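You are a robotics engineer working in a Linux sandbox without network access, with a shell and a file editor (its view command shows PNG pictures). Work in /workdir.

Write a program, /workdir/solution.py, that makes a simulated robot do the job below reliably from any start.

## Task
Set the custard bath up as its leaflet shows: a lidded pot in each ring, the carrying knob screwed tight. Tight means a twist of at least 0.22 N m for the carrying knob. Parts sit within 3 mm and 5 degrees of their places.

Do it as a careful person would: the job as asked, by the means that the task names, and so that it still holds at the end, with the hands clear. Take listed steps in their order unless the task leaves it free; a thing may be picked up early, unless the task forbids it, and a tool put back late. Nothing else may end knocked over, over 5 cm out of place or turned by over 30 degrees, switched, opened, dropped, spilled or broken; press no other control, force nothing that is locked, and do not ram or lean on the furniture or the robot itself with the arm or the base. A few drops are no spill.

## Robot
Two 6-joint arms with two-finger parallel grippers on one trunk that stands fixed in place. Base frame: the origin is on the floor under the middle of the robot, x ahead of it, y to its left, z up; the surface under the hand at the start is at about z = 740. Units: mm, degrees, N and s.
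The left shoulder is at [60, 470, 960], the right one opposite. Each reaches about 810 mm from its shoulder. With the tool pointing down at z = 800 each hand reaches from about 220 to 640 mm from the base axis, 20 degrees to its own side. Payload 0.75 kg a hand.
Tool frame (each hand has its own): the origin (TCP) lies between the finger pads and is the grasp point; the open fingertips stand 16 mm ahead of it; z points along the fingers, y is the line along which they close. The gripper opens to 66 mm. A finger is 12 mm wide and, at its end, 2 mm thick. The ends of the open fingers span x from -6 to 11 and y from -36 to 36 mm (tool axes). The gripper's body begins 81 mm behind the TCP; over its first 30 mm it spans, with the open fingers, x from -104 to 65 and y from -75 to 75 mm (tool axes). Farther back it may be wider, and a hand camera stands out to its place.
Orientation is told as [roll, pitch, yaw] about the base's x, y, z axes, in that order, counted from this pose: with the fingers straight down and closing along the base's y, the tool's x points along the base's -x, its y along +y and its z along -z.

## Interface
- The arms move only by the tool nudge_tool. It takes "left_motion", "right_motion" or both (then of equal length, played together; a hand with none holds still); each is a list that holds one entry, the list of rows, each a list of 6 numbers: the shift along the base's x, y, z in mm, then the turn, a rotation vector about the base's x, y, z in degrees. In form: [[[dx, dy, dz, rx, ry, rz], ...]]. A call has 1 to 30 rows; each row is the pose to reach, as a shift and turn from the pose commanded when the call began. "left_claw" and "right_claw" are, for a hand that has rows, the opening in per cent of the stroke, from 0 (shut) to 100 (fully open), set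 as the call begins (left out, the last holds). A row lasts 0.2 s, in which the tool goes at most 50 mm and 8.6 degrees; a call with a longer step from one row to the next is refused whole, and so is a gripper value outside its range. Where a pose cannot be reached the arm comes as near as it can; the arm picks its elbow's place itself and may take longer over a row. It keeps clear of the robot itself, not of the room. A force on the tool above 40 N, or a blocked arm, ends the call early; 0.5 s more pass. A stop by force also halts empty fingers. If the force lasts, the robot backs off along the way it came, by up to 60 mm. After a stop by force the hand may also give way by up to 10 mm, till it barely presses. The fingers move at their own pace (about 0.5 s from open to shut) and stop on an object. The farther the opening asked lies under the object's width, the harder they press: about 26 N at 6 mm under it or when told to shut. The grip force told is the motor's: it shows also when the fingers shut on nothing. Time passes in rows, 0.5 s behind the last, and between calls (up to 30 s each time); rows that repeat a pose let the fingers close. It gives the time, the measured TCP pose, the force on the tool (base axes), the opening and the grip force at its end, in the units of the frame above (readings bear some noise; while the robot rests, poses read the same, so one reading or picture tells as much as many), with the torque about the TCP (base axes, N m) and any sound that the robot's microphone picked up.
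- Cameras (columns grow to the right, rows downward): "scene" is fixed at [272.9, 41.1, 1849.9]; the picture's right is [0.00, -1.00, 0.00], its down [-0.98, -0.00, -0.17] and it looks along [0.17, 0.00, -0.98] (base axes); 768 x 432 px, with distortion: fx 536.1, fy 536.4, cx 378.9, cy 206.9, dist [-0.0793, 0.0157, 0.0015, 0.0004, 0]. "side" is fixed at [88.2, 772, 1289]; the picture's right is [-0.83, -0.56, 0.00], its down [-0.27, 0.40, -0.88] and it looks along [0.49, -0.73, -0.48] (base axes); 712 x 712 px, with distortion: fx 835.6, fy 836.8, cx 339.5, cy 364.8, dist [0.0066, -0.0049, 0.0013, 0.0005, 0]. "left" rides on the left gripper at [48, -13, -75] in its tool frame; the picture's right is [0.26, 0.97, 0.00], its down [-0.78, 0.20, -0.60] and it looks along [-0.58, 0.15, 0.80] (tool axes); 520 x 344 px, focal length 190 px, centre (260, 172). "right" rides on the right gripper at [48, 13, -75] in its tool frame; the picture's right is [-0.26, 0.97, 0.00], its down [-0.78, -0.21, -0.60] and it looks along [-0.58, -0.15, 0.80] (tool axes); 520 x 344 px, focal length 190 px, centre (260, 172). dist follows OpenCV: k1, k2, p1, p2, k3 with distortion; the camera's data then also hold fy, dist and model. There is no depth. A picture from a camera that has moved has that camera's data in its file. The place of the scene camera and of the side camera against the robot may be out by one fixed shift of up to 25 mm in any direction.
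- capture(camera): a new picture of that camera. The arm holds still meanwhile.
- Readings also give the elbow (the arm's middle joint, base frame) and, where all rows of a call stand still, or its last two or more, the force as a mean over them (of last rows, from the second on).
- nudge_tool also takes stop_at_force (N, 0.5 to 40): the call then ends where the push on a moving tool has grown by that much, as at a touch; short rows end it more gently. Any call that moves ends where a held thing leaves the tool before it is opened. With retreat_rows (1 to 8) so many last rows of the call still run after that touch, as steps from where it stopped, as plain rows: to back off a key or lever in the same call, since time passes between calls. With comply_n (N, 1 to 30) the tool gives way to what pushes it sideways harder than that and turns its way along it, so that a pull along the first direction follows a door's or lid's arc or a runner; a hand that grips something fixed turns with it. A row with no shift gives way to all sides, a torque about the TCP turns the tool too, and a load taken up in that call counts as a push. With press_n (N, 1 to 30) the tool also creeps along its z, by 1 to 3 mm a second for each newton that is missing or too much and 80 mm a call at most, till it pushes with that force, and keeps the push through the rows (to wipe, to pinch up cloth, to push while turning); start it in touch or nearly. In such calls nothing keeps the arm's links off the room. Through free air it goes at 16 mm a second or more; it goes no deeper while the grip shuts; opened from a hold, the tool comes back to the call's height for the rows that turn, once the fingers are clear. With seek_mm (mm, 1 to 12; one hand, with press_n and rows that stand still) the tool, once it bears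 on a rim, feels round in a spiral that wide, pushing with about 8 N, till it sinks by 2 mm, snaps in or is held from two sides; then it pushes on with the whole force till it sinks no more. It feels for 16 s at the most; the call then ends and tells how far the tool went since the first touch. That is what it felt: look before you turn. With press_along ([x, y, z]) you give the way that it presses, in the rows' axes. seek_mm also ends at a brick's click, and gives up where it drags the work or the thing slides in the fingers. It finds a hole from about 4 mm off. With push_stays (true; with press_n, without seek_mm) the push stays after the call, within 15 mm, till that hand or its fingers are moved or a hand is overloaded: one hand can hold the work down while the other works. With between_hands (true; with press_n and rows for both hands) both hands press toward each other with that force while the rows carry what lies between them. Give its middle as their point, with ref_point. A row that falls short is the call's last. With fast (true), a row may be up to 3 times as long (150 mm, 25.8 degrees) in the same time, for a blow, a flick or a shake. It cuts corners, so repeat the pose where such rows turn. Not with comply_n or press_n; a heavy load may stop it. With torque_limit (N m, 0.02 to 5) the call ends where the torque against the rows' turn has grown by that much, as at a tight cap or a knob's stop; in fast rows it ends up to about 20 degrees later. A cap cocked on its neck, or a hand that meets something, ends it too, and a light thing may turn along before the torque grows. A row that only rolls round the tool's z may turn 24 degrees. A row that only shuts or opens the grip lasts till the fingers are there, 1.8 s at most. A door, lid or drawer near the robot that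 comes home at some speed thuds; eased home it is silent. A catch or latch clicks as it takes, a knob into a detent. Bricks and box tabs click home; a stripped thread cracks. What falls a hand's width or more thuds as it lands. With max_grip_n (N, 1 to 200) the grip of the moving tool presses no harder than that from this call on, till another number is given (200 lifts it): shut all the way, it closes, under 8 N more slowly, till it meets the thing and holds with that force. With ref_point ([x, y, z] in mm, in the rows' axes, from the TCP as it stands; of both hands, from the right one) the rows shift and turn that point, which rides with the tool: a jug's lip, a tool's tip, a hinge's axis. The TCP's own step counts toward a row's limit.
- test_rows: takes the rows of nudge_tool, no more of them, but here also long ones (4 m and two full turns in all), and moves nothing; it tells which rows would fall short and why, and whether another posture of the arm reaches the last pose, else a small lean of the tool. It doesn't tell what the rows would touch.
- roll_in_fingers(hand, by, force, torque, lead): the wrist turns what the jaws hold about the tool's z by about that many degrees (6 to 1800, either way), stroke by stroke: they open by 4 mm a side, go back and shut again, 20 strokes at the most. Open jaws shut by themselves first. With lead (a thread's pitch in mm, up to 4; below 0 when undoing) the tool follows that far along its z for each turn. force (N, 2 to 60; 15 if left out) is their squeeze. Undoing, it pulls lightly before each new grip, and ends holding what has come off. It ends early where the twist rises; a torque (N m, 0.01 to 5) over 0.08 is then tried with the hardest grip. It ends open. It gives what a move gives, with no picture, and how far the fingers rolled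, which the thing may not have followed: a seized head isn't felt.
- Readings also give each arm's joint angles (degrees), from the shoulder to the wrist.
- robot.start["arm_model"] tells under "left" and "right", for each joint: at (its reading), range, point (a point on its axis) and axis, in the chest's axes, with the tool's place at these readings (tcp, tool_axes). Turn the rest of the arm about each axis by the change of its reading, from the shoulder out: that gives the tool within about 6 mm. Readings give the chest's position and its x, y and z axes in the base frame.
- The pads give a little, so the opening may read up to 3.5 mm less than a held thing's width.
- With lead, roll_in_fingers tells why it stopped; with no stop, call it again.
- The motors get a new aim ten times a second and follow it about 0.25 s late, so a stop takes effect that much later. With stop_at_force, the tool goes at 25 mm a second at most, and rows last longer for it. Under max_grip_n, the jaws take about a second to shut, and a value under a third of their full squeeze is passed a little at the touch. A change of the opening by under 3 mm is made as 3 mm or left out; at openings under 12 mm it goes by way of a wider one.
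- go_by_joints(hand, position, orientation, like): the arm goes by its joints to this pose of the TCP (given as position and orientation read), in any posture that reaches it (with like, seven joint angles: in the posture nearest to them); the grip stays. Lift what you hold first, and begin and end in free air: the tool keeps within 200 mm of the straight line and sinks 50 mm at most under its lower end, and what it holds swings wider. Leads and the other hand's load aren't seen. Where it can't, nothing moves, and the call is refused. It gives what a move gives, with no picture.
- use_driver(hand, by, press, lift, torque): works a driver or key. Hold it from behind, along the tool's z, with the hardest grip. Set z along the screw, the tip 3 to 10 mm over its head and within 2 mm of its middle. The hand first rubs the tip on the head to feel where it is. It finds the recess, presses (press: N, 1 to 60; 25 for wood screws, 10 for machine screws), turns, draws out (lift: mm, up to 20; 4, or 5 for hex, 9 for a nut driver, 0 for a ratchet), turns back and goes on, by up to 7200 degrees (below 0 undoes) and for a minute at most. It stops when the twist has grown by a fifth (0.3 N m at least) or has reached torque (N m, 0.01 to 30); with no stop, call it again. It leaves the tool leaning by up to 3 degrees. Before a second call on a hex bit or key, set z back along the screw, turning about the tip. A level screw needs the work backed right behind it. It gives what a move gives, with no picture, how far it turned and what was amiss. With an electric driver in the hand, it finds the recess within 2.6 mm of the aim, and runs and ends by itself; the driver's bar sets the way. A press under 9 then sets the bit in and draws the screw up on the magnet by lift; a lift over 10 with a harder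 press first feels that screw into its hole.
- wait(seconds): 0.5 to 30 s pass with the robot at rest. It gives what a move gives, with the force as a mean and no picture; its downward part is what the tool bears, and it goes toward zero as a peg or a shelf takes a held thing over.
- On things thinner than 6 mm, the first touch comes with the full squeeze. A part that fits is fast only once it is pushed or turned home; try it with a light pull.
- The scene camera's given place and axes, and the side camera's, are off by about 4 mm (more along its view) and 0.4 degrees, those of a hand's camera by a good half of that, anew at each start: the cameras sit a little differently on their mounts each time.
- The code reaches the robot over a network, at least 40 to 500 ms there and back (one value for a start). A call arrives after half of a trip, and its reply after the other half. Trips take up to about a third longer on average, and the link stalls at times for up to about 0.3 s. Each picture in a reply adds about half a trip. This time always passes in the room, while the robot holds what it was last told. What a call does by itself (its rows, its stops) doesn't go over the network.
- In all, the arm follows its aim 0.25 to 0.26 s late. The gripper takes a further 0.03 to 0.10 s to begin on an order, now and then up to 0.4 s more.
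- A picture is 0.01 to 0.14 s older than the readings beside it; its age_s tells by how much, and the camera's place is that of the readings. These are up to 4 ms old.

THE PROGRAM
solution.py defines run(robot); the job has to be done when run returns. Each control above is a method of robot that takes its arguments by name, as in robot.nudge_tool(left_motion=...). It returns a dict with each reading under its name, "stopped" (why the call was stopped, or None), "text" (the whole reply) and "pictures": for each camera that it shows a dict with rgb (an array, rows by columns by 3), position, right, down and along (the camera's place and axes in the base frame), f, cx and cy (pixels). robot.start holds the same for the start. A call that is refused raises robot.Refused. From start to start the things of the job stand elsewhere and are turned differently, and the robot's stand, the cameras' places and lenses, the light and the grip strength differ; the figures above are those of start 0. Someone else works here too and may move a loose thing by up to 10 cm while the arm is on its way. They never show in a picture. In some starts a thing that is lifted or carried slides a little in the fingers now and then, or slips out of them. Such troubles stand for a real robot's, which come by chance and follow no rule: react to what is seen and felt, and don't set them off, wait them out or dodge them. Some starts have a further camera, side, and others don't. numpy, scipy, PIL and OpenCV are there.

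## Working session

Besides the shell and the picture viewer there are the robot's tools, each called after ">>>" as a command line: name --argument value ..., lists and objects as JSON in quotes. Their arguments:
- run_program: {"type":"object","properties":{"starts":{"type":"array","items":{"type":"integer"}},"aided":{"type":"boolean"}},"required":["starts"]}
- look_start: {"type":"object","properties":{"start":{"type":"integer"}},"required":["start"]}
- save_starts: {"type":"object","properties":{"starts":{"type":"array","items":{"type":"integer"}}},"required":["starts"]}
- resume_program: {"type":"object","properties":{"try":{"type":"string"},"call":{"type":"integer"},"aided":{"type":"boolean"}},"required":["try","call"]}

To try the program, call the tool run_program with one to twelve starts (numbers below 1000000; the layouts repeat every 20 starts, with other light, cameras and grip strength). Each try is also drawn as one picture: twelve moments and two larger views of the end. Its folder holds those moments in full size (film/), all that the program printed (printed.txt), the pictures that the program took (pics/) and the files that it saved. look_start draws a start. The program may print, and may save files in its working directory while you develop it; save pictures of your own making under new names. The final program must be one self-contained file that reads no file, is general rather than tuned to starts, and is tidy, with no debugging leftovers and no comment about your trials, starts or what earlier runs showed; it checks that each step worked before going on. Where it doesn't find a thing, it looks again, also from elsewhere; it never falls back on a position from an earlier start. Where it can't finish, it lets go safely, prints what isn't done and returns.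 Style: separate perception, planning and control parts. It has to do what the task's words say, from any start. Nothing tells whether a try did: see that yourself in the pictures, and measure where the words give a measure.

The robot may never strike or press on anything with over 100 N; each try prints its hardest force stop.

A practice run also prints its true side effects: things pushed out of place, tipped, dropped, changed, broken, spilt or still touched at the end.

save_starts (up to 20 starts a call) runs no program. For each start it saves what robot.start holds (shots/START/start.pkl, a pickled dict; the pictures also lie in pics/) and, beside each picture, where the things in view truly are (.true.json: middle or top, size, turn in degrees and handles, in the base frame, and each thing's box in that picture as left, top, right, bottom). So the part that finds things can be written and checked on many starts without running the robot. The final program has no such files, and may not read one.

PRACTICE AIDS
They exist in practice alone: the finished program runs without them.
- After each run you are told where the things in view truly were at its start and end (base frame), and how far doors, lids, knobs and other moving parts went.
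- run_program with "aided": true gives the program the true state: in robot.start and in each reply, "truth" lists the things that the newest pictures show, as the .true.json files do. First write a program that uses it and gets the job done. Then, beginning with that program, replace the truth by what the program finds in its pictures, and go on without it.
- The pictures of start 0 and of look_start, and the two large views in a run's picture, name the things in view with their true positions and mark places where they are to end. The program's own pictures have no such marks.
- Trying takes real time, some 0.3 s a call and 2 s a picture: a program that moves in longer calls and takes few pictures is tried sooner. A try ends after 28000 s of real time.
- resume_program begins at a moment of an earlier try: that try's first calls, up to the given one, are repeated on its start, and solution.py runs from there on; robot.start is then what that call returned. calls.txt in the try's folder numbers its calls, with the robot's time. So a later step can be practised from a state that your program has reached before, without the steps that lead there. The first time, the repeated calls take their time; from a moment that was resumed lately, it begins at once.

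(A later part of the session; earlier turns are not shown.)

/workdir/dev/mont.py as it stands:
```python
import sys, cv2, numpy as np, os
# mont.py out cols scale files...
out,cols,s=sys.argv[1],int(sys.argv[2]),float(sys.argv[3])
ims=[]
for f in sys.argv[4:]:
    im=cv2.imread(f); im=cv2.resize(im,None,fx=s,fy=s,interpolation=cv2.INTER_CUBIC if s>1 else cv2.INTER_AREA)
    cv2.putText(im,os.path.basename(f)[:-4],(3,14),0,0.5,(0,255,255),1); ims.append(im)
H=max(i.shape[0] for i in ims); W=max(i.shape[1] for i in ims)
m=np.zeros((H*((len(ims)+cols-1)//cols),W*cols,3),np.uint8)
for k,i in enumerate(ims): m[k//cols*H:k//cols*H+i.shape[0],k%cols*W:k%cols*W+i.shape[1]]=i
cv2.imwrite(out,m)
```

```bash
cd /workdir && P=runs/028_start59/pics && python dev/mont.py /tmp/m.png 3 0.8 $P/005_scene.png $P/009_left.png $P/015_left.png $P/023_right.png $P/029_right.png $P/034_scene.png $P/038_right.png $P/041_right.png $P/046_scene.png && cat dev/lib.py dev/replay.py dev/harness.py
```

```text
"""loads src/*.py as one module plus dev helpers"""
import glob,sys,types,pickle
def source(upto='99'): return '\n\n\n'.join(open(f).read().strip('\n') for f in sorted(glob.glob('/workdir/src/*.py')) if f.split('/')[-1][:2]<=upto)+'\n'
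for _f in sorted(glob.glob('/workdir/src/*.py')): exec(compile(open(_f).read(),_f,'exec'),globals())
np.set_printoptions(precision=2,suppress=True,linewidth=200)
def read_pose(h,r): return Pose(r[h+'_position'],Rotation.from_euler('xyz',r[h+'_orientation'],degrees=True).as_matrix()@FINGERS_DOWN)
def overlay(E,h,pic,found=None,s=2,cam=None):
    im=cv2.resize(pic.rgb.astype(np.uint8),None,fx=s,fy=s,interpolation=cv2.INTER_CUBIC)[...,::-1].copy()
    cs,_=cv2.findContours(cv2.resize(pic.clear,None,fx=s,fy=s,interpolation=cv2.INTER_NEAREST),cv2.RETR_LIST,cv2.CHAIN_APPROX_SIMPLE); cv2.drawContours(im,cs,-1,(255,128,0),1)
    cam=cam or E.camera(h)
    for p in E.known:
        rel=cam.inverse@E.pose(p)
        if rel.p[2]<10: continue
        P,T,sh=edge_samples(pic,p.kind.mesh,rel,E.bodies(cam,[p]))
        f=(found or {}).get(p); c=(0,255,0) if f else (255,255,0) if f is None else (0,0,255)
        for u in pic.project(rel(P)): cv2.circle(im,tuple(((u+.5)*s-.5).round().astype(int)),1 if s>2 else 0,c,-1 if s>2 else 2)
    return im
NAMES={'water bath pan':PAN,'perforated steel trivet':TRIVET,'spacer sleeve':SLEEVE,'four-ring pot holder':HOLDER,'carrying knob':KNOB,'custard pot':POT,'pot lid':LID}
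KINDS={k.name:k for k in STOCK}
def restore(d):
    E=Estimate(); E.mean=d['mean'].copy(); E.covariance=np.float64(d['cov']); E.joints=dict(d['joints']); E.openings=dict(d['openings']); E.mounts={h:Pose(*m) for h,m in d['mounts'].items()}
    for q,(p,R,h,f,l) in zip(E.parts+[E.scene_camera],d['parts']): q.anchor=Pose(p,R); q.hand=h; q.fitted=f; q.lost=l
    return E
def runlog(n):
    f=sorted(glob.glob(f'/workdir/runs/{n if "_" in n else n+"*"}/log.pkl'))[-1]; return pickle.load(open(f,'rb'))
"""replay.py RUN : feeds a logged run's replies to the current src; reports peak memory and any divergence"""
import sys,os,pickle,resource,subprocess
run_=sys.argv[1]; stream=f'/workdir/dev/cache/{run_}.stream'
if not os.path.exists(stream):
    subprocess.run([sys.executable,'-c',f"""
import pickle
s,L=pickle.load(open('/workdir/runs/{run_}/log.pkl','rb'))
with open('{stream}','wb') as f:
    pickle.dump(s,f)
    for e in L: pickle.dump((e['name'],e['args'],e['reply']),f)
"""],check=True)
from lib import *
class Stop(BaseException): pass
class Bot:
    class Refused(Exception): pass
    def __init__(s): s.f=open(stream,'rb'); s.start=pickle.load(s.f); s.n=0; s.p=0; s.worst=0
    def __getattr__(s,name):
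        def f(**k):
            n,a,r=pickle.load(s.f); s.n+=1
            if n!=name: raise Stop(f'diverged at {s.n}: {name} vs {n}')
            for key in ('left_motion','right_motion'):
                if key in k:
                    if key not in a: raise Stop(f'other hand at {s.n}')
                    s.worst=max(s.worst,abs(np.subtract(k[key][0][-1],a[key][0][-1])).max())
            if peak()>s.p+15 or s.n%100==0: s.p=peak(); print(s.n,name,'rss',rss(),'peak',peak(),'worst diff %.3f'%s.worst)
            return r
        return f
b=Bot(); print('base',rss())
try: run(b)
except Stop as e: print(e)
print('calls',b.n,'peak',peak(),'worst diff %.3f'%b.worst)
import pickle as _pickle, traceback as _tb, time as _time
_LOG=[]; _print=print; _JOB=[]; _TRACE=[]
np.set_printoptions(precision=1,suppress=True,linewidth=200)
def print(*a): _print(len(_LOG),*a); _t(*a)
def _clock(): return round(next((e['reply']['clock'] for e in _LOG[::-1] if 'clock' in e['reply']),0))
def _t(*a): _TRACE.append(' '.join(map(str,(len(_LOG),)+a)))
def _dump(E): return dict(mean=E.mean.copy(),cov=np.float32(E.covariance) if _dump.small else E.covariance.copy(),joints=dict(E.joints),openings=dict(E.openings),mounts={h:(m.p,m.R) for h,m in E.mounts.items()},parts=[(p.anchor.p,p.anchor.R,p.hand,p.fitted,p.lost) for p in E.parts+[E.scene_camera]])
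_dump.small=True
def _state():
    J=_JOB[0]; P=J.estimate.parts
    return dict(est=dict(_dump(J.estimate),cov=J.estimate.covariance.copy()),arms={h:(a.aim.p,a.aim.R,a.sag.copy(),a.friction.copy()) for h,a in J.handler.arms.items()},home=J.pan_home,lids={k:P.index(v) for k,v in J.lids.items()},pots=[P.index(p) for p in J.pots])
def _load(J,S):
    E=J.estimate; d=S['est']; E.mean=d['mean']; E.covariance=np.float64(d['cov']); E.mounts={h:Pose(*m) for h,m in d['mounts'].items()}
    for q,(p,R,h,f,l) in zip(E.parts+[E.scene_camera],d['parts']): q.anchor=Pose(p,R); q.hand=h; q.fitted=f; q.lost=l
    for h,(p,R,s,f) in S['arms'].items(): a=J.handler.arms[h]; a.aim=Pose(p,R); a.sag=s; a.friction=f
    J.pan_home=S['home']; J.lids={k:E.parts[v] for k,v in S['lids'].items()}; J.pots=[E.parts[k] for k in S['pots']]
_init=Job.__init__
def _i(self,robot):
    _init(self,robot); _JOB.append(self)
    if '_STATE' in globals(): _load(self,_STATE)
Job.__init__=_i
_steps=Job.steps; _MARKS=[]
def _s(self):
    for n,(name,f) in enumerate(_steps(self)):
        if n<globals().get('_STATE',{}).get('step',0) or n>globals().get('_LAST',99): continue
        def g(n=n,name=name,f=f):
            _MARKS.append(dict(_state(),step=n,call=len(_LOG))); _t('STEP',n,name,'t',_clock()); return f()
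        yield name,g
Job.steps=_s
class _Rec:
    def __init__(s,r): s._r=r; s.start=r.start; s.Refused=r.Refused
    def __getattr__(s,name):
        def f(**k):
            r=getattr(s._r,name)(**k)
            _LOG.append(dict(name=name,args=k,reply=r))
            x=[l for l in r['text'].split('\n') if l and not l.startswith(('left_','right_','chest','clock','taken','stops so')) and 'joints allow' not in l]
            if x or r['stopped']: print('   !',str(x or r['stopped'])[:160])
            return r
        return f
_follow=Arm.follow
def _f(self,path,**k):
    q0=self.joints; n=len(_LOG); sag=self.sag.copy(); fr=self.friction.copy()
    try: return _follow(self,path,**k)
    finally:
        if len(_LOG)>n: _LOG[-1]['move']=dict(hand=self.hand,start=q0,path=np.array(path),end=self.joints,sag=sag,friction=fr,free=k.get('free',True),held=[p.kind.name for p in self.estimate.parts if p.hand==self.hand])
Arm.follow=_f
_observe=Estimate.observe
def _o(self,hand,pic,parts):
    b=_dump(self); f=_observe(self,hand,pic,parts)
    _LOG[-1].setdefault('obs',[]).append(dict(before=b,after=self.mean.copy(),found={self.parts.index(p):bool(v) for p,v in f.items()})); return f
Estimate.observe=_o
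def _wrap(cls,name,after):
    old=getattr(cls,name)
    def new(self,*a,**k):
        r=old(self,*a,**k); after(self,r,*a,**k); return r
    setattr(cls,name,new)
def _off(H,part,seat): return f'{part.kind.name} off {H.offset(part,seat)} tilt {H.estimate.pose(part).tilt/DEG:.1f}'
_wrap(Estimate,'seek',lambda s,r,hand,pic,parts,*a: _t('  seek',parts[0].kind.name,r))
_wrap(Eyes,'_place',lambda s,r,part,pose,f: _t('  placed',part.kind.name,s.estimate.parts.index(part),pose.p,round(pose.yaw/DEG)))
_wrap(Handler,'approach',lambda s,r,part,hold,yaw,*a,**k: _t('  at',part.kind.name,hold.hand,'lean',round(np.arccos(-r.tool.R[2,2])/DEG),'az',round(yaw/DEG),'q',r.joints/DEG,s.estimate.pose(part).p))
_wrap(Handler,'pinch',lambda s,r,arm,kind: _t('  pinch',kind.name,arm.opening))
_wrap(Handler,'_line_up',lambda s,r,arm,part,seat,yaw: _t('  lined',_off(s,part,seat)))
_wrap(Handler,'_sink',lambda s,r,arm,part,seat,yaw: (_t if r else print)('  sunk',r,_off(s,part,seat)))
_wrap(Job,'sits',lambda s,r,part,seat: norm(s.handler.offset(part,seat))<60 and _t('  set',_off(s.handler,part,seat)))
_wrap(Handler,'put_aside',lambda s,r,arm,part,spots: _t('  aside',part.kind.name,s.estimate.pose(part).p,round(s.estimate.pose(part).tilt/DEG),'lost'*part.lost))
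_wrap(Eyes,'leads',lambda s,r,part: _t('  leads',*r))
def _mo(s,r,part,views,lead,levels):
    T=[t for t in _LOG[-1]['reply'].get('truth',[]) if t['name'].endswith(part.kind.name)]; m=r.pose(part.kind.mesh.middle); T=min(T,key=lambda t:norm(t['centre']-m),default=None)
    print('  made out',part.kind.name,m.round(),'tilt',round(r.pose.tilt/DEG),'score %.2f'%r.score,*(['true',T['centre'],T['tilt']] if T else []))
    _LOG[-1]['make_out']=dict(part=s.estimate.parts.index(part),cams=[(v.camera.p,v.camera.R) for v in views],clear=[v.picture.clear for v in views],lead=lead,levels=levels,est=_dump(s.estimate),pose=(r.pose.p,r.pose.R),scene=(s.overview.camera.p,s.overview.camera.R))
_wrap(Eyes,'make_out',_mo)
_wrap(Job,'snug',lambda s,r,arm: print('  twist',round(r,3)))
_run=run
def run(robot):
    t=_time.time()
    try: _run(_Rec(robot))
    except Exception: print(_tb.format_exc()[-700:])
    finally:
        print('pics',sum(e['name']=='capture' for e in _LOG),'clock',_clock(),'real s',round(_time.time()-t),'cpu',round(_time.process_time()))
        _MARKS.append(dict(_state(),step=99,call=len(_LOG)))
        _pickle.dump((robot.start,_LOG),open('log.pkl','wb')); _pickle.dump(_MARKS,open('marks.pkl','wb')); open('trace.txt','w').write('\n'.join(_TRACE)+'\n')
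```

View /tmp/m.png

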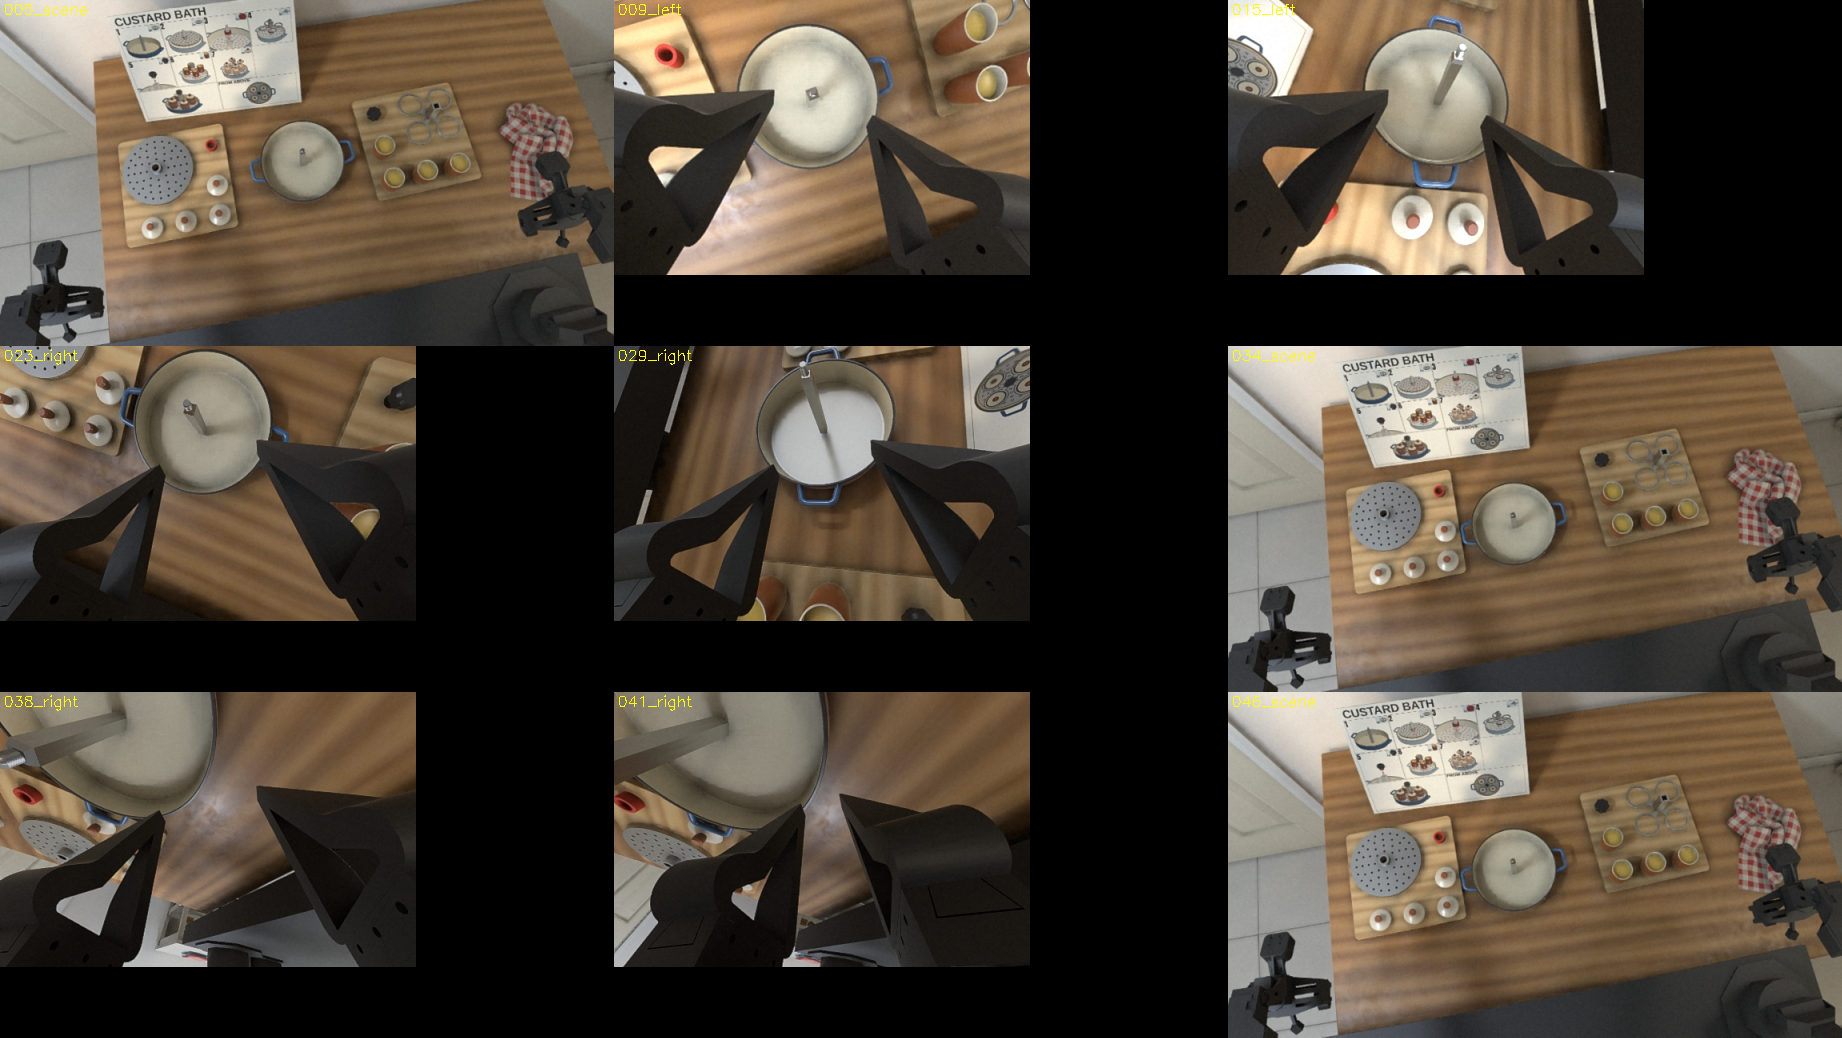

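```bash
cd /workdir && cat src/25_search.py && cat runs/028_start59/pics/029_right.json && cat runs/028_start59/pics/034_scene.json
```

```text
# A colour is told by its brightness against the wood, red over green and green over blue, all as logarithms.
# Each material has a usual colour and a spread about it.
COLOURS = {
    'steel': ((.3, .04, .04), (.45, .08, .11)), 'black': ((-.8, .04, .02), (.3, .12, .15)),
    'white': ((.5, .07, .08), (.3, .08, .11)), 'cream': ((.45, .05, .1), (.25, .07, .09)),
    'clay': ((-.2, .42, .35), (.35, .12, .16)), 'custard': ((.1, .19, .61), (.3, .09, .13)),
    'red': ((-.25, .88, .2), (.45, .22, .16)), 'blue': ((-.3, -.12, -.2), (.45, .18, .15)),
    'wood': ((0, .23, .31), (.4, .07, .07)), 'anything': ((0, 0, 0), (9, 9, 9))}

SPREAD_ON_DISC = np.array([heading(2.4 * i) * np.sqrt(i / 80) for i in range(1, 81)])


def log_colours(rgb):
    logs = np.log(rgb + 6)
    colours = np.stack([logs.mean(2), logs[..., 0] - logs[..., 1], logs[..., 1] - logs[..., 2]], -1)
    wood = (abs(colours[..., 1] - .3) < .17) & (abs(colours[..., 2] - .36) < .16)
    colours[..., 0] -= np.median(colours[..., 0][wood] if wood.mean() > .02 else colours[..., 0])
    return colours


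def likeness_to(material, colours):
    usual, spread = np.float32(COLOURS[material])
    return 30 / (30 + norm((colours - usual) / spread) ** 4)


@dataclass
class Sighting:
    pose: Pose
    score: float


def best_first(sightings):
    return sorted(sightings, key=lambda sighting: -sighting.score)


class Searcher:
    """Looks through one picture for parts, by their lines and colours."""

    def __init__(self, picture, camera, on_bare_wood=True):
        self.picture, self.camera, self.on_bare_wood = picture, camera, on_bare_wood
        self.colours = log_colours(picture.rgb)
        self.likeness = {name: np.where(picture.clear, likeness_to(name, self.colours), .3) for name in COLOURS}

    def _cells(self, points):
        return self.picture.cells(self.picture.project(self.camera.inverse(points)))

    def roughness(self, place, radius):
        """About zero where a level disc shows nothing but bare wood of one shade."""
        cells = self._cells(place + SPREAD_ON_DISC * radius)
        return self.colours[cells].std(0).sum() + 1 - self.likeness['wood'][cells].mean()

    def novelties(self, earlier_colours, kind, middle, half_size):
        """Places on a level rectangle, the likeliest first, where such a part has turned up since an earlier view."""
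        xs, ys = (np.arange(-half, half, 3) for half in half_size)
        places = middle + np.stack(np.meshgrid(xs, ys, 0), -1)[:, :, 0]
        changed = norm(cv2.GaussianBlur(self.colours - earlier_colours, (0, 0), 1) / (.22, .1, .1)) > 1
        alike = np.max([self.likeness[material] for material in set(kind.mesh.materials)], axis=0)
        evidence = cv2.GaussianBlur((changed * alike)[self._cells(places)], (0, 0), kind.radius / 4)
        peaks = (evidence == cv2.dilate(evidence, np.ones((9, 9)))) & (evidence > max(.3 * evidence.max(), .01))
        return places[peaks][np.argsort(-evidence[peaks])]

    def scores(self, kind, pose, shifts, slack):
        """From 0 to 1: how well the picture shows such a part at the pose, moved by each of the level shifts."""
        mesh, seen = PAN_WITH_ANYTHING if kind is PAN else kind.mesh, self.camera.inverse @ pose
        moves = shifts @ self.camera.R[:2]
        if seen.p[2] < 25:
            return np.zeros(len(shifts))

        def spots(points, tangents):
            pixels, normals, motion = self.picture.project_edges(seen, points, tangents)
            return pixels + np.einsum('nij,sj->sni', motion[..., :3], moves, optimize=True), normals

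        lines = self.picture.line_strength(*spots(*outline_samples(self.picture, mesh, seen, 100)), slack)
        points, materials = face_samples(mesh, seen, 60)
        rows, columns = self.picture.cells(spots(points, points)[0])
        groups = {material: materials == material for material in set(materials)}
        colour = np.average([self.likeness[m][rows[:, g], columns[:, g]].mean(1) for m, g in groups.items()],
                            axis=0, weights=[np.sqrt(g.sum()) for g in groups.values()])
        scores = (lines.sum(1) / max(lines.shape[1], 1)) ** .6 * colour ** .4
        if self.on_bare_wood:
            ground = SPREAD_ON_DISC * (kind.radius + 14)
            ground = ground[unhidden(seen(ground), [(mesh, seen)])]
            bare = self.likeness['wood'][self.picture.cells(spots(ground, ground)[0])].sum(1) / max(len(ground), 1)
            scores *= (.3 + .7 * bare) ** (len(ground) / 100)
        return scores

    def best_near(self, kind, pose, size, turns=(0,), slack=1):
        """The best sighting within a level square round a pose, turned by any of these angles."""
        step = 1.4 * slack ** .7 * norm(pose.p - self.camera.p) / self.picture.focal[0]
        axis = np.linspace(-size / 2, size / 2, max(int(size / step) + 1, 5))
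        shifts = np.stack(np.meshgrid(axis, axis), -1).reshape(-1, 2)
        poses = [pose @ Pose(R=turn_z(angle)) for angle in turns]
        scores = np.array([self.scores(kind, turned, shifts, slack) for turned in poses])
        which, shift = np.unravel_index(scores.argmax(), scores.shape)
        return Sighting(poses[which].shifted(np.r_[shifts[shift], 0]), scores.max())

    def find(self, kind, middle, half_size):
        """Sightings of upright parts of a kind on a level rectangle, the best first."""
        size = min(.2 * norm(middle - self.camera.p), 2 * kind.radius + 10)
        xs, ys = (size * np.arange(-round(half / size), round(half / size) + 1) for half in half_size)
        turns = np.arange(0, kind.period, 10 * DEG) if kind is HOLDER else [0.]
        rough = [self.best_near(kind, Pose(middle + (x, y, 0)), size, turns) for x in xs for y in ys]
        turns = np.arange(0, kind.period + 1e-6, 4 * DEG)
        fine = [self.best_near(kind, sighting.pose, max(size / 10, 8), turns)
                for sighting in best_first(rough)[:4 if kind.period else 16]]
        kept = []
        for sighting in best_first(fine):
            if all(norm(sighting.pose.p - other.pose.p) > 1.5 * kind.radius for other in kept):
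                kept.append(sighting)
        return kept


def attitudes(kind):
    """Axes in which a part may come to rest after a fall, close enough together to begin a fit from.

    The sleeve is the same either way up.
    """
    tilts = np.arange(0, 61, 12) if kind in (TRIVET, HOLDER) else np.arange(0, 91 if kind is SLEEVE else 181, 15)
    turns = np.arange(0, 90, 10) * DEG if kind is HOLDER else [0]
    return [turn(heading(azimuth) * tilt) @ turn_z(angle) for tilt in tilts * DEG for angle in turns
            for azimuth in np.linspace(0, 2 * np.pi, int(19 * np.sin(tilt) + 1.01), endpoint=False)]


def settle(kind, pose, views, bodies):
    """Fits a part to several views from a rough pose. `bodies` gives the other things in a camera's frame."""
    supports = []
    for spread, view in itertools.product((1, .6, .3), views):
        covariance = np.diag(spread * np.repeat([5, 8 * DEG], 3)) ** 2
        fit = fit_mesh(view.picture, kind.mesh, view.camera.inverse @ pose, covariance, bodies(view.camera), .25)
        pose = view.camera @ fit.pose if fit else pose
        supports.append(fit.support if fit else .3)
    scores = [view.best_near(kind, pose, 4).score for view in views]
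    above_table = pose(kind.mesh.corners)[:, 2].min() > TABLE_Z - 9
    return Sighting(pose, above_table * np.mean(supports[-len(views):] + scores))
{"position": [546.2, -115.5, 977.8], "right": [0.9745, 0.0557, -0.2172], "down": [0.0074, -0.9761, -0.2171], "along": [-0.2241, 0.2099, -0.9517], "f": 189.8, "cx": 260.0, "cy": 172.0, "age_s": 0.083}{"position": [210.0, 54.9, 1839.2], "right": [-0.1878, -0.9822, 0.0], "down": [-0.9444, 0.1806, -0.2747], "along": [0.2698, -0.0516, -0.9615], "f": 554.1, "cx": 378.9, "cy": 206.9, "fy": 554.4, "dist": [-0.0793, 0.0157, 0.0015, 0.0004, 0], "model": "radial", "age_s": 0.088}
```

```bash
cd /workdir && cat src/10_geometry.py && sed -n 1,400p src/20_picture.py
```

```text
# ======================================================================================================
# Geometry: poses, the arms and the shapes of the parts
# ======================================================================================================

DEG = np.pi / 180
UP = np.array([0., 0., 1.])
HANDS = ('left', 'right')
SIDE = {'left': 1, 'right': -1}
SHOULDER = {hand: np.array([60., 470. * SIDE[hand], 960.]) for hand in HANDS}
UPPER_ARM, ELBOW_CRANK = np.hypot(300, 59.55), np.arctan2(59.55, 300)
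FOREARM, HAND_LENGTH = 300., 199.74
JOINT_LOW = np.array([-175, -104, 2, -175, -105, -175]) * DEG
JOINT_HIGH = np.array([175, 70, 178, 175, 126, 175]) * DEG
JOINT_LEVERS = np.array([550, 450, 400, 250, 250, 250])
FINGERS_DOWN = np.diag([-1., 1., -1.])
FULL_OPENING = 66.
PAD = np.array([3., 0., 9.])        # the middle of the fingers' ends, in the tool frame
TABLE_Z, BOARD_Z = 740., 750.
SLIGHT_TILT = 5 * DEG


def norm(v):
    return np.linalg.norm(v, axis=-1)


def unit(v):
    return v / (norm(v)[..., None] + 1e-12)


def wrap(angle, period=2 * np.pi):
    return (angle + period / 2) % period - period / 2


def bearing(v):
    return np.arctan2(v[1], v[0])


def heading(angle):
    return np.array([np.cos(angle), np.sin(angle), 0.])


def skew(v):
    return np.array([[0, -v[2], v[1]], [v[2], 0, -v[0]], [-v[1], v[0], 0]])


def turn(vector):
    """The rotation matrix of a rotation vector."""
    angle, k = np.linalg.norm(vector) + 1e-12, skew(vector)
    return np.eye(3) + np.sin(angle) / angle * k + (1 - np.cos(angle)) / angle ** 2 * k @ k


def turn_of(matrix):
    return Rotation.from_matrix(matrix).as_rotvec()


def turn_y(angle):
    c, s = np.cos(angle), np.sin(angle)
    return np.array([[c, 0, s], [0, 1, 0], [-s, 0, c]])


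def turn_z(angle):
    c, s = np.cos(angle), np.sin(angle)
    return np.array([[c, -s, 0], [s, c, 0], [0, 0, 1]])


class Pose:
    """A position p and axes R. `a @ b` chains two poses, `a(points)` takes points out of a's frame."""

    def __init__(self, p=(0, 0, 0), R=np.eye(3)):
        self.p, self.R = np.array(p, float), R

    def __matmul__(self, other):
        return Pose(self.p + self.R @ other.p, self.R @ other.R)

    def __call__(self, points):
        return np.asarray(points) @ self.R.T + self.p

    @property
    def inverse(self):
        return Pose(-self.R.T @ self.p, self.R.T)

    @property
    def yaw(self):
        return np.arctan2(self.R[1, 0] - self.R[0, 1], self.R[0, 0] + self.R[1, 1])

    @property
    def tilt(self):
        return np.arccos(np.clip(self.R[2, 2], -1, 1))

    def shifted(self, shift):
        return Pose(self.p + shift, self.R)

    def upright(self):
        return Pose(self.p, turn_z(self.yaw))

    def stance(self):
        """This pose without its turn about its own z; a slight tilt is left out too."""
        return Pose(self.p, turn(heading(bearing(self.R[:, 2]) + np.pi / 2) * self.tilt * (self.tilt > SLIGHT_TILT)))

    def moved(self, step):
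        """This pose after a step: a shift and a turn about its own origin, both in the outer axes."""
        return Pose(self.p + step[:3], turn(step[3:]) @ self.R)

    def step_to(self, other):
        return np.r_[other.p - self.p, turn_of(other.R @ self.R.T)]


def poses_between(start, end, length, angle):
    step = start.step_to(end)
    count = int(max(norm(step[:3]) / length, norm(step[3:]) / angle)) + 1
    return [start.moved(step * (i + 1) / count) for i in range(count)]


def eased(count):
    """Shares from 0 (left out) to 1 that begin and end gently."""
    return (1 - np.cos(np.arange(1, count + 1) / count * np.pi)) / 2


def carry_step(axes, lever):
    """Maps a step given in `axes` to the step, in outer axes, of a point that rides along at `lever`."""
    return np.block([[axes, -skew(lever) @ axes], [np.zeros((3, 3)), axes]])


def arm_chain(hand, q):
    """The tool's pose at joint angles q, with a point on each joint's axis and that axis."""
    waist = turn_z(q[0])
    elbow = SHOULDER[hand] + waist @ turn_y(q[1] + ELBOW_CRANK)[:, 2] * UPPER_ARM
    forearm = waist @ turn_y(q[1] + q[2]) @ turn_z(q[3])
    wrist = elbow + forearm[:, 2] * FOREARM
    axes = forearm @ turn_y(q[4]) @ turn_z(q[5])
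    return (Pose(wrist + axes[:, 2] * HAND_LENGTH, axes),
            np.array([SHOULDER[hand], SHOULDER[hand], elbow, wrist, wrist, wrist]),
            np.array([UP, waist[:, 1], waist[:, 1], forearm[:, 2], forearm[:, 1], axes[:, 2]]))


def tool_at(hand, q):
    return arm_chain(hand, q)[0]


def arm_jacobian(hand, q):
    tool, points, axes = arm_chain(hand, q)
    return np.c_[np.cross(axes, tool.p - points), axes].T


def wrist_vector(hand, tool):
    return tool.p - tool.R[:, 2] * HAND_LENGTH - SHOULDER[hand]


def joints_for(hand, tool):
    """Joint angles for a tool pose, elbow up; the arm is simply stretched if the pose is too far away."""
    wrist = wrist_vector(hand, tool)
    span = min(norm(wrist), UPPER_ARM + FOREARM - 1e-3)
    lift = np.arccos((UPPER_ARM ** 2 + span ** 2 - FOREARM ** 2) / (2 * UPPER_ARM * span))
    inner = np.arccos((UPPER_ARM ** 2 + FOREARM ** 2 - span ** 2) / (2 * UPPER_ARM * FOREARM))
    shoulder = np.arctan2(norm(wrist[:2]), wrist[2]) - lift - ELBOW_CRANK
    elbow = np.pi - inner + ELBOW_CRANK
    rest = (turn_z(bearing(wrist)) @ turn_y(shoulder + elbow)).T @ tool.R
    return np.array([bearing(wrist), shoulder, elbow, bearing(rest[:, 2]),
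                     np.arccos(np.clip(rest[2, 2], -1, 1)), np.arctan2(rest[2, 1], -rest[2, 0])])


def weight_torques(hand, q):
    """How hard the arm's own weight pulls on each joint, in rough units of about one."""
    tool, _, axes = arm_chain(hand, q)
    pull = np.cross(tool.R[:, 2], -UP)
    elbow = np.sin(q[1] + q[2]) + .3 * pull @ axes[1]
    return np.array([0, 1.4 * np.sin(q[1] + ELBOW_CRANK) + elbow, elbow, pull @ axes[3], pull @ axes[4], 0])


def tool_axes(azimuth, lean, camera_ahead=False):
    """Fingers pointing down and leaning towards `azimuth`, closing across that direction."""
    return turn_z(azimuth) @ turn_y(-lean) @ FINGERS_DOWN @ turn_z(np.pi * camera_ahead)


def section(corners, lobes=0, depth=0.):
    """A cross-section of radius one, round or with lobes."""
    a = np.arange(corners) * 2 * np.pi / corners
    return np.c_[np.cos(a), np.sin(a)] * (1 - depth * np.sin(lobes * a / 2) ** 2)[:, None]


SQUARE = np.array([[1., 1.], [-1., 1.], [-1., -1.], [1., -1.]])


def sweep(cross_section, profile, place=Pose()):
    """A surface through scaled cross-sections.

    The profile runs from the foot outward, up and inward. Each of its points is (radius, z) and may add
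    the material from there on; such a point is also a line that shows where it is no outline.
    """
    grid = place([np.c_[cross_section * point[0], np.full(len(cross_section), point[1])] for point in profile])
    materials = list(itertools.accumulate((point[2:] for point in profile), lambda old, new: new or old))
    return grid, [m[0] for m in materials[:-1]], [point[2:] not in ((), ('anything',)) for point in profile]


def rod(start, end, radius, material):
    along = np.subtract(end, start)
    z = unit(along)
    x = unit(np.cross(UP, z))
    return sweep(section(16), [(radius, 0, material), (radius, norm(along))], Pose(start, np.c_[x, np.cross(z, x), z]))


class Mesh:
    """Flat four-cornered faces, and the edges between them."""

    def __init__(self, *sweeps):
        faces, materials, edges, neighbours, marked = [], [], [], [], []
        for grid, row_materials, row_marks in sweeps:
            first, count = len(faces), grid.shape[1]
            for i, j in itertools.product(range(len(grid) - 1), range(count)):
                k, face = (j + 1) % count, first + i * count + j
                faces.append([grid[i, j], grid[i, k], grid[i + 1, k], grid[i + 1, j]])
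                materials.append(row_materials[i])
                edges.append([grid[i, k], grid[i + 1, k]])
                neighbours.append([face, first + i * count + k])
                marked.append(False)
                if i:
                    edges.append([grid[i, j], grid[i, k]])
                    neighbours.append([face, face - count])
                    marked.append(row_marks[i])
        self.faces, self.materials = np.array(faces), np.array(materials)
        self.edges, self.neighbours, self.marked = np.array(edges), np.array(neighbours), np.array(marked)
        self.centres = self.faces.mean(1)
        self.areas = np.cross(self.faces[:, 2] - self.faces[:, 0], self.faces[:, 3] - self.faces[:, 1]) / 2
        self.middle = (self.faces.min((0, 1)) + self.faces.max((0, 1))) / 2
        self.extent = norm(self.faces - self.middle).max()
        self.corners = np.unique(self.faces[::2, ::3].reshape(-1, 3), axis=0)

    def resting(self, axes):
        """The pose with these axes in which the mesh rests on the level zero, with its middle over the origin."""
        return Pose(-np.r_[axes[:2] @ self.middle, (self.corners @ axes[2]).min()], axes)

    def facing(self, eye):
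        return ((eye - self.centres) * self.areas).sum(1) > 0

    def outline(self, eye):
        """Numbers of the edges that show as lines from `eye`, unless something lies before them."""
        first, second = self.facing(eye)[self.neighbours].T
        return np.flatnonzero((first != second) | (self.marked & first))

    def hides(self, eye, points):
        """Which of the points lie behind this mesh as seen from `eye`."""
        rays = points - eye
        hidden = norm(np.cross(unit(rays), self.middle - eye)) < self.extent
        if hidden.any():
            front = self.facing(eye)
            corners = self.faces[front] - eye
            walls = np.cross(corners, np.roll(corners, -1, axis=1))
            normals = unit(self.areas[front])
            behind = (normals @ rays[hidden].T) < (normals * corners[:, 0]).sum(1)[:, None] - .2
            hidden[hidden] = (behind & (walls @ rays[hidden].T <= 0).all(1)).any(0)
        return hidden
# ======================================================================================================
# Perception: pictures, fitting shapes to them, and the estimate of where everything is
# ======================================================================================================

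DIRECTIONS = 8
FEWEST_POINTS = 14

# One finger in the tool frame, y counted outward from half the opening: its straight edges and its convex pieces.
FINGER_EDGES = np.array([[(8.34, .3, 15.77), (16.87, 17.18, -25)], [(8.34, .17, 15.77), (-1.69, -.04, 15.29)],
                         [(-1.69, -.04, 15.29), (-22.39, 5.45, -45)]])
FINGER_PIECES = [np.array(piece, float) for piece in (
    [(8.4, 0, 16), (-1.7, 0, 16), (20, 4.5, -39), (20, 23, -39), (-27, 6.6, -58), (-27, 24, -58)],
    [(x, y, z) for x, z in ((20, -39), (24.5, -46), (26, -51), (24.5, -56), (-27, -58)) for y in (5.5, 24.5)],
    [(x, y, z) for x in (-27, 21) for y in (7, 24.5) for z in (-58, -78)])]


def finger_points(points, side, opening):
    return points * (1, side, 1) + (0, side * opening / 2, 0)


class Picture:
    """One camera picture with its lens."""

    def __init__(self, shot):
        self.rgb = np.asarray(shot['rgb'], np.float32)
        self.given_pose = Pose(shot['position'], turn(turn_of(np.c_[shot['right'], shot['down'], shot['along']])))
        self.focal = np.array([shot['f'], shot.get('fy', shot['f'])])
        self.centre = np.array([shot['cx'], shot['cy']]) - .5
        self.distortion = shot.get('dist')
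        self.clear = np.zeros(self.rgb.shape[:2], np.uint8)
        self.clear[3:-3, 3:-3] = 1
        self._lines = {}

    def project(self, points):
        """Pixels of points given in the camera's frame."""
        flat = points[..., :2] / np.maximum(points[..., 2:], 2.)
        if self.distortion is not None:
            k1, k2, p1, p2, k3 = self.distortion
            x, y = flat[..., 0], flat[..., 1]
            r2 = np.minimum(x * x + y * y, 2.)
            flat = flat * (1 + r2 * (k1 + r2 * (k2 + r2 * k3)))[..., None] + np.stack(
                [2 * p1 * x * y + p2 * (r2 + 2 * x * x), p1 * (r2 + 2 * y * y) + 2 * p2 * x * y], -1)
        return flat * self.focal + self.centre

    def project_edges(self, pose, points, tangents):
        """Pixels and normals of a body's edge points, and how the pixels follow a step of its pose."""
        places = pose(points)
        pixels = self.project(places)
        by_shift = np.stack([self.project(places + .01 * axis) - pixels for axis in np.eye(3)], -1) / .01
        along = unit(np.einsum('nij,nj->ni', by_shift, tangents @ pose.R.T))
        by_turn = np.cross((places - pose.p)[:, None], by_shift)
        return pixels, along[:, ::-1] * (1, -1), np.concatenate([by_shift, by_turn], -1)

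    def cover(self, points, margin=3):
        """Leaves out what lies behind a convex body, given by points in the camera's frame."""
        hull = cv2.convexHull(np.clip(self.project(points), -5000, 5000).round().astype(np.int32))
        cv2.fillConvexPoly(self.clear, hull, 0)
        cv2.polylines(self.clear, [hull], True, 0, 2 * margin)

    def cells(self, pixels):
        """Rows and columns of pixels; those outside the picture land on its border, which is never clear."""
        rows, columns = self.clear.shape
        return (np.clip(pixels[..., 1] + .5, 0, rows - 1).astype(np.intp),
                np.clip(pixels[..., 0] + .5, 0, columns - 1).astype(np.intp))

    def shows(self, points):
        return self.clear[self.cells(self.project(points))] > 0

    def line_strength(self, pixels, normals, slack):
        """From 0 to 1: how clearly a line with that normal passes within `slack` pixels of each pixel."""
        if not self._lines:
            smooth = cv2.GaussianBlur(self.rgb, (0, 0), .6)
            gx, gy = (cv2.Scharr(smooth, cv2.CV_32F, *order) / 32 for order in ((1, 0), (0, 1)))
            xx, xy, yy = (gx * gx).sum(2), (gx * gy).sum(2), (gy * gy).sum(2)
            slopes = np.float32([np.sqrt(np.maximum(c * c * xx + 2 * c * s * xy + s * s * yy, 0))
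                                 for c, s, _ in map(heading, np.arange(DIRECTIONS) * np.pi / DIRECTIONS)])
            excess = np.maximum(slopes - 1.5 * np.roll(slopes, DIRECTIONS // 2, 0), 0)
            self._lines[0] = excess ** 2 / (excess ** 2 + 8 ** 2)
        if slack not in self._lines:
            disc = cv2.getStructuringElement(cv2.MORPH_ELLIPSE, (2 * slack + 1,) * 2)
            self._lines[slack] = np.array([cv2.GaussianBlur(cv2.dilate(layer, disc), (0, 0), .5 * slack)
                                           for layer in self._lines[0]])
        direction = np.round(np.arctan2(normals[..., 1], normals[..., 0]) / np.pi * DIRECTIONS).astype(int)
        rows, columns = self.cells(pixels)
        return np.where(self.clear[rows, columns], self._lines[slack][direction % DIRECTIONS, rows, columns], .25)

    def nearest_lines(self, pixels, normals, reach):
        """How far along each normal the best line within `reach` lies, and from 0 to 1 how clear it is."""
        steps = np.arange(-reach - 1, reach + 1.01, .25)
        across = pixels[:, None] + normals[:, None] * steps[:, None]
        along = (normals[:, ::-1] * (1, -1))[:, None]
        colours = sum(cv2.remap(self.rgb, np.float32(across + k * along), None, cv2.INTER_CUBIC,
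                                borderMode=cv2.BORDER_REPLICATE) for k in (-1, 0, 1)) / 3
        slope = norm(colours[:, 6:] - colours[:, :-6])
        before, middle, after, steps = slope[:, :-2], slope[:, 1:-1], slope[:, 2:], steps[4:-4]
        peaks = middle * ((middle > before) & (middle >= after))
        best = np.arange(len(pixels)), (np.minimum(peaks, 50) * np.exp(-1.4 * (steps / reach) ** 2)).argmax(1)
        bend = np.minimum(before[best] - 2 * middle[best] + after[best], -1e-6)
        offsets = steps[best[1]] + .25 * np.clip(.5 * (before[best] - after[best]) / bend, -1, 1)
        return offsets, np.clip((peaks[best] - 8) / 16, 0, 1) * self.clear[self.cells(pixels)]


def spread_evenly(sizes, count):
    """Picks `count` places along pieces of these sizes: the number of each one's piece and how far along it."""
    ends = np.cumsum(sizes)
    marks = (np.arange(count) + .5) * np.sum(sizes) / max(count, 1)
    pieces = np.searchsorted(ends, marks)
    return pieces, 1 - (ends[pieces] - marks) / sizes[pieces]


def unhidden(points, bodies):
    """Which points can be seen past the bodies, given as (mesh, pose); all in the camera's frame."""
    seen = np.ones(len(points), bool)
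    for mesh, pose in bodies:
        back = pose.inverse
        seen[seen] = ~mesh.hides(back.p, back(points[seen]))
    return seen


def outline_samples(picture, mesh, pose, most):
    """Points and tangents along the lines by which a mesh on its own would show."""
    edges = mesh.edges[mesh.outline(pose.inverse.p)]
    rays = unit(pose(edges))
    lengths = norm(rays[:, 1] - rays[:, 0]) * picture.focal[0]
    pieces, along = spread_evenly(lengths, int(min(lengths.sum() / 2, most)))
    tangents = edges[pieces, 1] - edges[pieces, 0]
    points = edges[pieces, 0] + tangents * along[:, None]
    # The corners of a mesh's circles aren't real, and must not seem to tell how it is turned.
    circling = unit(np.cross(UP, points))
    tangents = np.where(norm(np.cross(unit(tangents), circling))[:, None] < .1, circling, unit(tangents))
    seen = unhidden(pose(points), [(mesh, pose)])
    return points[seen], tangents[seen]


def edge_samples(picture, mesh, pose, others, most=320):
    """Those of the outline's samples that the picture shows past the other bodies, and their share of all."""
    points, tangents = outline_samples(picture, mesh, pose, most)
    seen = picture.shows(pose(points))
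    seen[seen] = unhidden(pose(points[seen]), others)
    return points[seen], tangents[seen], seen.sum() / max(len(seen), 1)


def face_samples(mesh, pose, count=90):
    """Points on the faces that a mesh turns to the camera, and their materials."""
    rays = pose.inverse.p - mesh.centres
    faces, _ = spread_evenly(np.maximum((unit(rays) * mesh.areas).sum(1), 0) / norm(rays) ** 2, count)
    along = (.15 + .7 * (np.arange(count) * .618 % 1))[:, None]
    points = mesh.faces[faces, :2].mean(1) * (1 - along) + mesh.faces[faces, 2:].mean(1) * along
    seen = unhidden(pose(points), [(mesh, pose)])
    return points[seen], mesh.materials[faces[seen]]


@dataclass
class Fit:
    """A body's pose in a camera's frame. The edges cost (step' weight step) / 2 - pull' step for a step from it."""
    pose: Pose
    weight: np.ndarray
    pull: np.ndarray
    support: float      # the share of the edge points that lie on a line
    surprise: float     # the distance from the expected pose, in standard deviations


def best_fit(fits):
    return max(filter(None, fits), key=lambda fit: fit.support - .005 * fit.surprise ** 2, default=None)


def coarse_steps(picture, pose, covariance, points, tangents, count=3):
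    """The likeliest steps from an expected pose that bring the edge points near lines, and how near."""
    pixels, normals, motion = picture.project_edges(pose, points, tangents)
    common = motion.mean(0)
    spread = common @ covariance @ common.T + .1 * np.eye(2)
    gain = covariance @ common.T @ np.linalg.inv(spread)
    across = np.einsum('ni,nij->nj', normals, motion)
    left_over = np.einsum('ni,ij,nj->n', across, covariance - gain @ common @ covariance, across)
    slack = int(np.clip(1.5 * np.sqrt(max(left_over.mean(), 0)), 1, 4))
    reach = int(np.clip(3.5 * np.sqrt(spread.diagonal().max()), 2, 70))
    axis = np.arange(-reach, reach + 1, 1 + reach // 30)
    shifts = np.stack(np.meshgrid(axis, axis), -1)
    few = slice(None, None, 1 + len(points) // 120)
    places = pixels[few] + np.einsum('nij,abj->abni', motion[few] @ gain, shifts)
    score = picture.line_strength(places, normals[few], slack).mean(2)
    score = np.float32(score - .004 * np.einsum('abi,ij,abj->ab', shifts, np.linalg.inv(spread), shifts))
    peaks = (score == cv2.dilate(score, np.ones((3, 3)))) & (score > score.max() - .12)
    return [gain @ shift for shift in shifts[peaks][np.argsort(-score[peaks])[:count]]], slack


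def refine(picture, expected, covariance, points, tangents, step, slack):
    """Draws the edge points onto the nearest lines, beginning at `step` from the expected pose."""
    prior = np.linalg.inv(covariance)
    for reach in [slack + 3, slack + 2, slack + 2] + [3] * (slack - 1) + [2, 2]:
        pose = expected.moved(step)
        pixels, normals, motion = picture.project_edges(pose, points, tangents)
        offsets, clearness = picture.nearest_lines(pixels, normals, reach)
        # Light and blur shift or swell all of a body's lines together; three more unknowns stand for that.
        swell = np.tanh(((pixels - pixels.mean(0)) * normals).sum(1) / 3)
        rows = np.c_[np.einsum('ni,nij->nj', normals, motion), normals, swell]
        change = np.zeros(9)
        for _ in range(4):
            trust = clearness / (1 + ((offsets - rows @ change) / (reach / 3)) ** 2) ** 2 / .6 ** 2
            weight = rows.T @ (rows * trust[:, None]) + np.diag([0] * 6 + [1 / .2 ** 2] * 3)
            pull = rows.T @ (trust * offsets)
            change = np.linalg.solve(weight + np.pad(prior, (0, 3)), pull - np.pad(prior @ step, (0, 3)))
        step = step + change[:6]
    shared = weight[:6, 6:] @ np.linalg.inv(weight[6:, 6:])
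    in_sight = max(picture.clear[picture.cells(pixels)].sum(), .6 * len(points))
    support = (np.minimum(2 * clearness, 1) * (abs(offsets - rows @ change) < .8)).sum() / in_sight
    return Fit(pose, weight[:6, :6] - shared @ weight[6:, :6], pull[:6] - shared @ pull[6:], support,
               np.sqrt(step @ prior @ step))


def fit_mesh(picture, mesh, expected, covariance, others, least_share):
    """Fits a mesh to the picture near its expected pose. Gives None if too little of it is in sight."""
    points, tangents, share = edge_samples(picture, mesh, expected, others)
    if len(points) < FEWEST_POINTS or share < least_share:
        return None
    steps, slack = coarse_steps(picture, expected, covariance, points, tangents)
    fits = []
    for step in steps:
        if norm(step[:3]) > 1.5:
            points, tangents, share = edge_samples(picture, mesh, expected.moved(step), others)
        if len(points) >= FEWEST_POINTS and share > max(least_share, .35 * (norm(step[:3]) > 8)):
            fits.append(refine(picture, expected, covariance, points, tangents, step, slack))
    return best_fit(fits)


def best_turn(picture, mesh, expected, covariance, others, fit):
    """Fits a nearly round body anew, at the turn about its own axis that the few lines across its round speak for."""
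    points, tangents, _ = edge_samples(picture, mesh, fit.pose, others, 1200)
    across = abs((tangents * unit(points * (1, 1, 0))).sum(1)) > .7
    axis = expected.R[:, 2]
    covariance = covariance + np.pad(np.outer(axis, axis), (3, 0)) * (2 * DEG) ** 2

    def score(pose):
        pixels, normals, _ = picture.project_edges(pose, points[across], tangents[across])
        offsets, clearness = picture.nearest_lines(pixels, normals, 3)
        surprise = expected.step_to(pose)[3:] @ axis / np.sqrt(axis @ covariance[3:, 3:] @ axis)
        return np.mean(clearness * np.exp(-offsets ** 2 / 2)) - .02 * surprise ** 2

    if across.sum() < FEWEST_POINTS:
        return fit
    start = max((fit.pose @ Pose(R=turn_z(angle)) for angle in np.arange(-16, 16, .5) * DEG), key=score)
    points, tangents, _ = edge_samples(picture, mesh, start, others)
    return refine(picture, expected, covariance, points, tangents, expected.step_to(start), 1)


def fit_fingers(picture, mount, opening):
    """Fits the fingers' edges; the fit's pose is that of the tool in the frame of its camera."""
    edges = np.concatenate([finger_points(FINGER_EDGES, side, opening) for side in (1, -1)])
    tangents = edges[:, 1] - edges[:, 0]
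    pieces, along = spread_evenly(norm(tangents), 120)
    points = edges[pieces, 0] + tangents[pieces] * (.05 + .9 * along[:, None])
    expected = mount.inverse
    root = carry_step(np.eye(3), expected.p) * [1.6, 1.6, 3.2, .15 * DEG, .15 * DEG, .3 * DEG]
    model = (picture, expected, root @ root.T, points, unit(tangents[pieces]))
    steps, slack = coarse_steps(*model)
    return max((refine(*model, step, slack + 3) for step in steps), key=lambda fit: fit.support)
```

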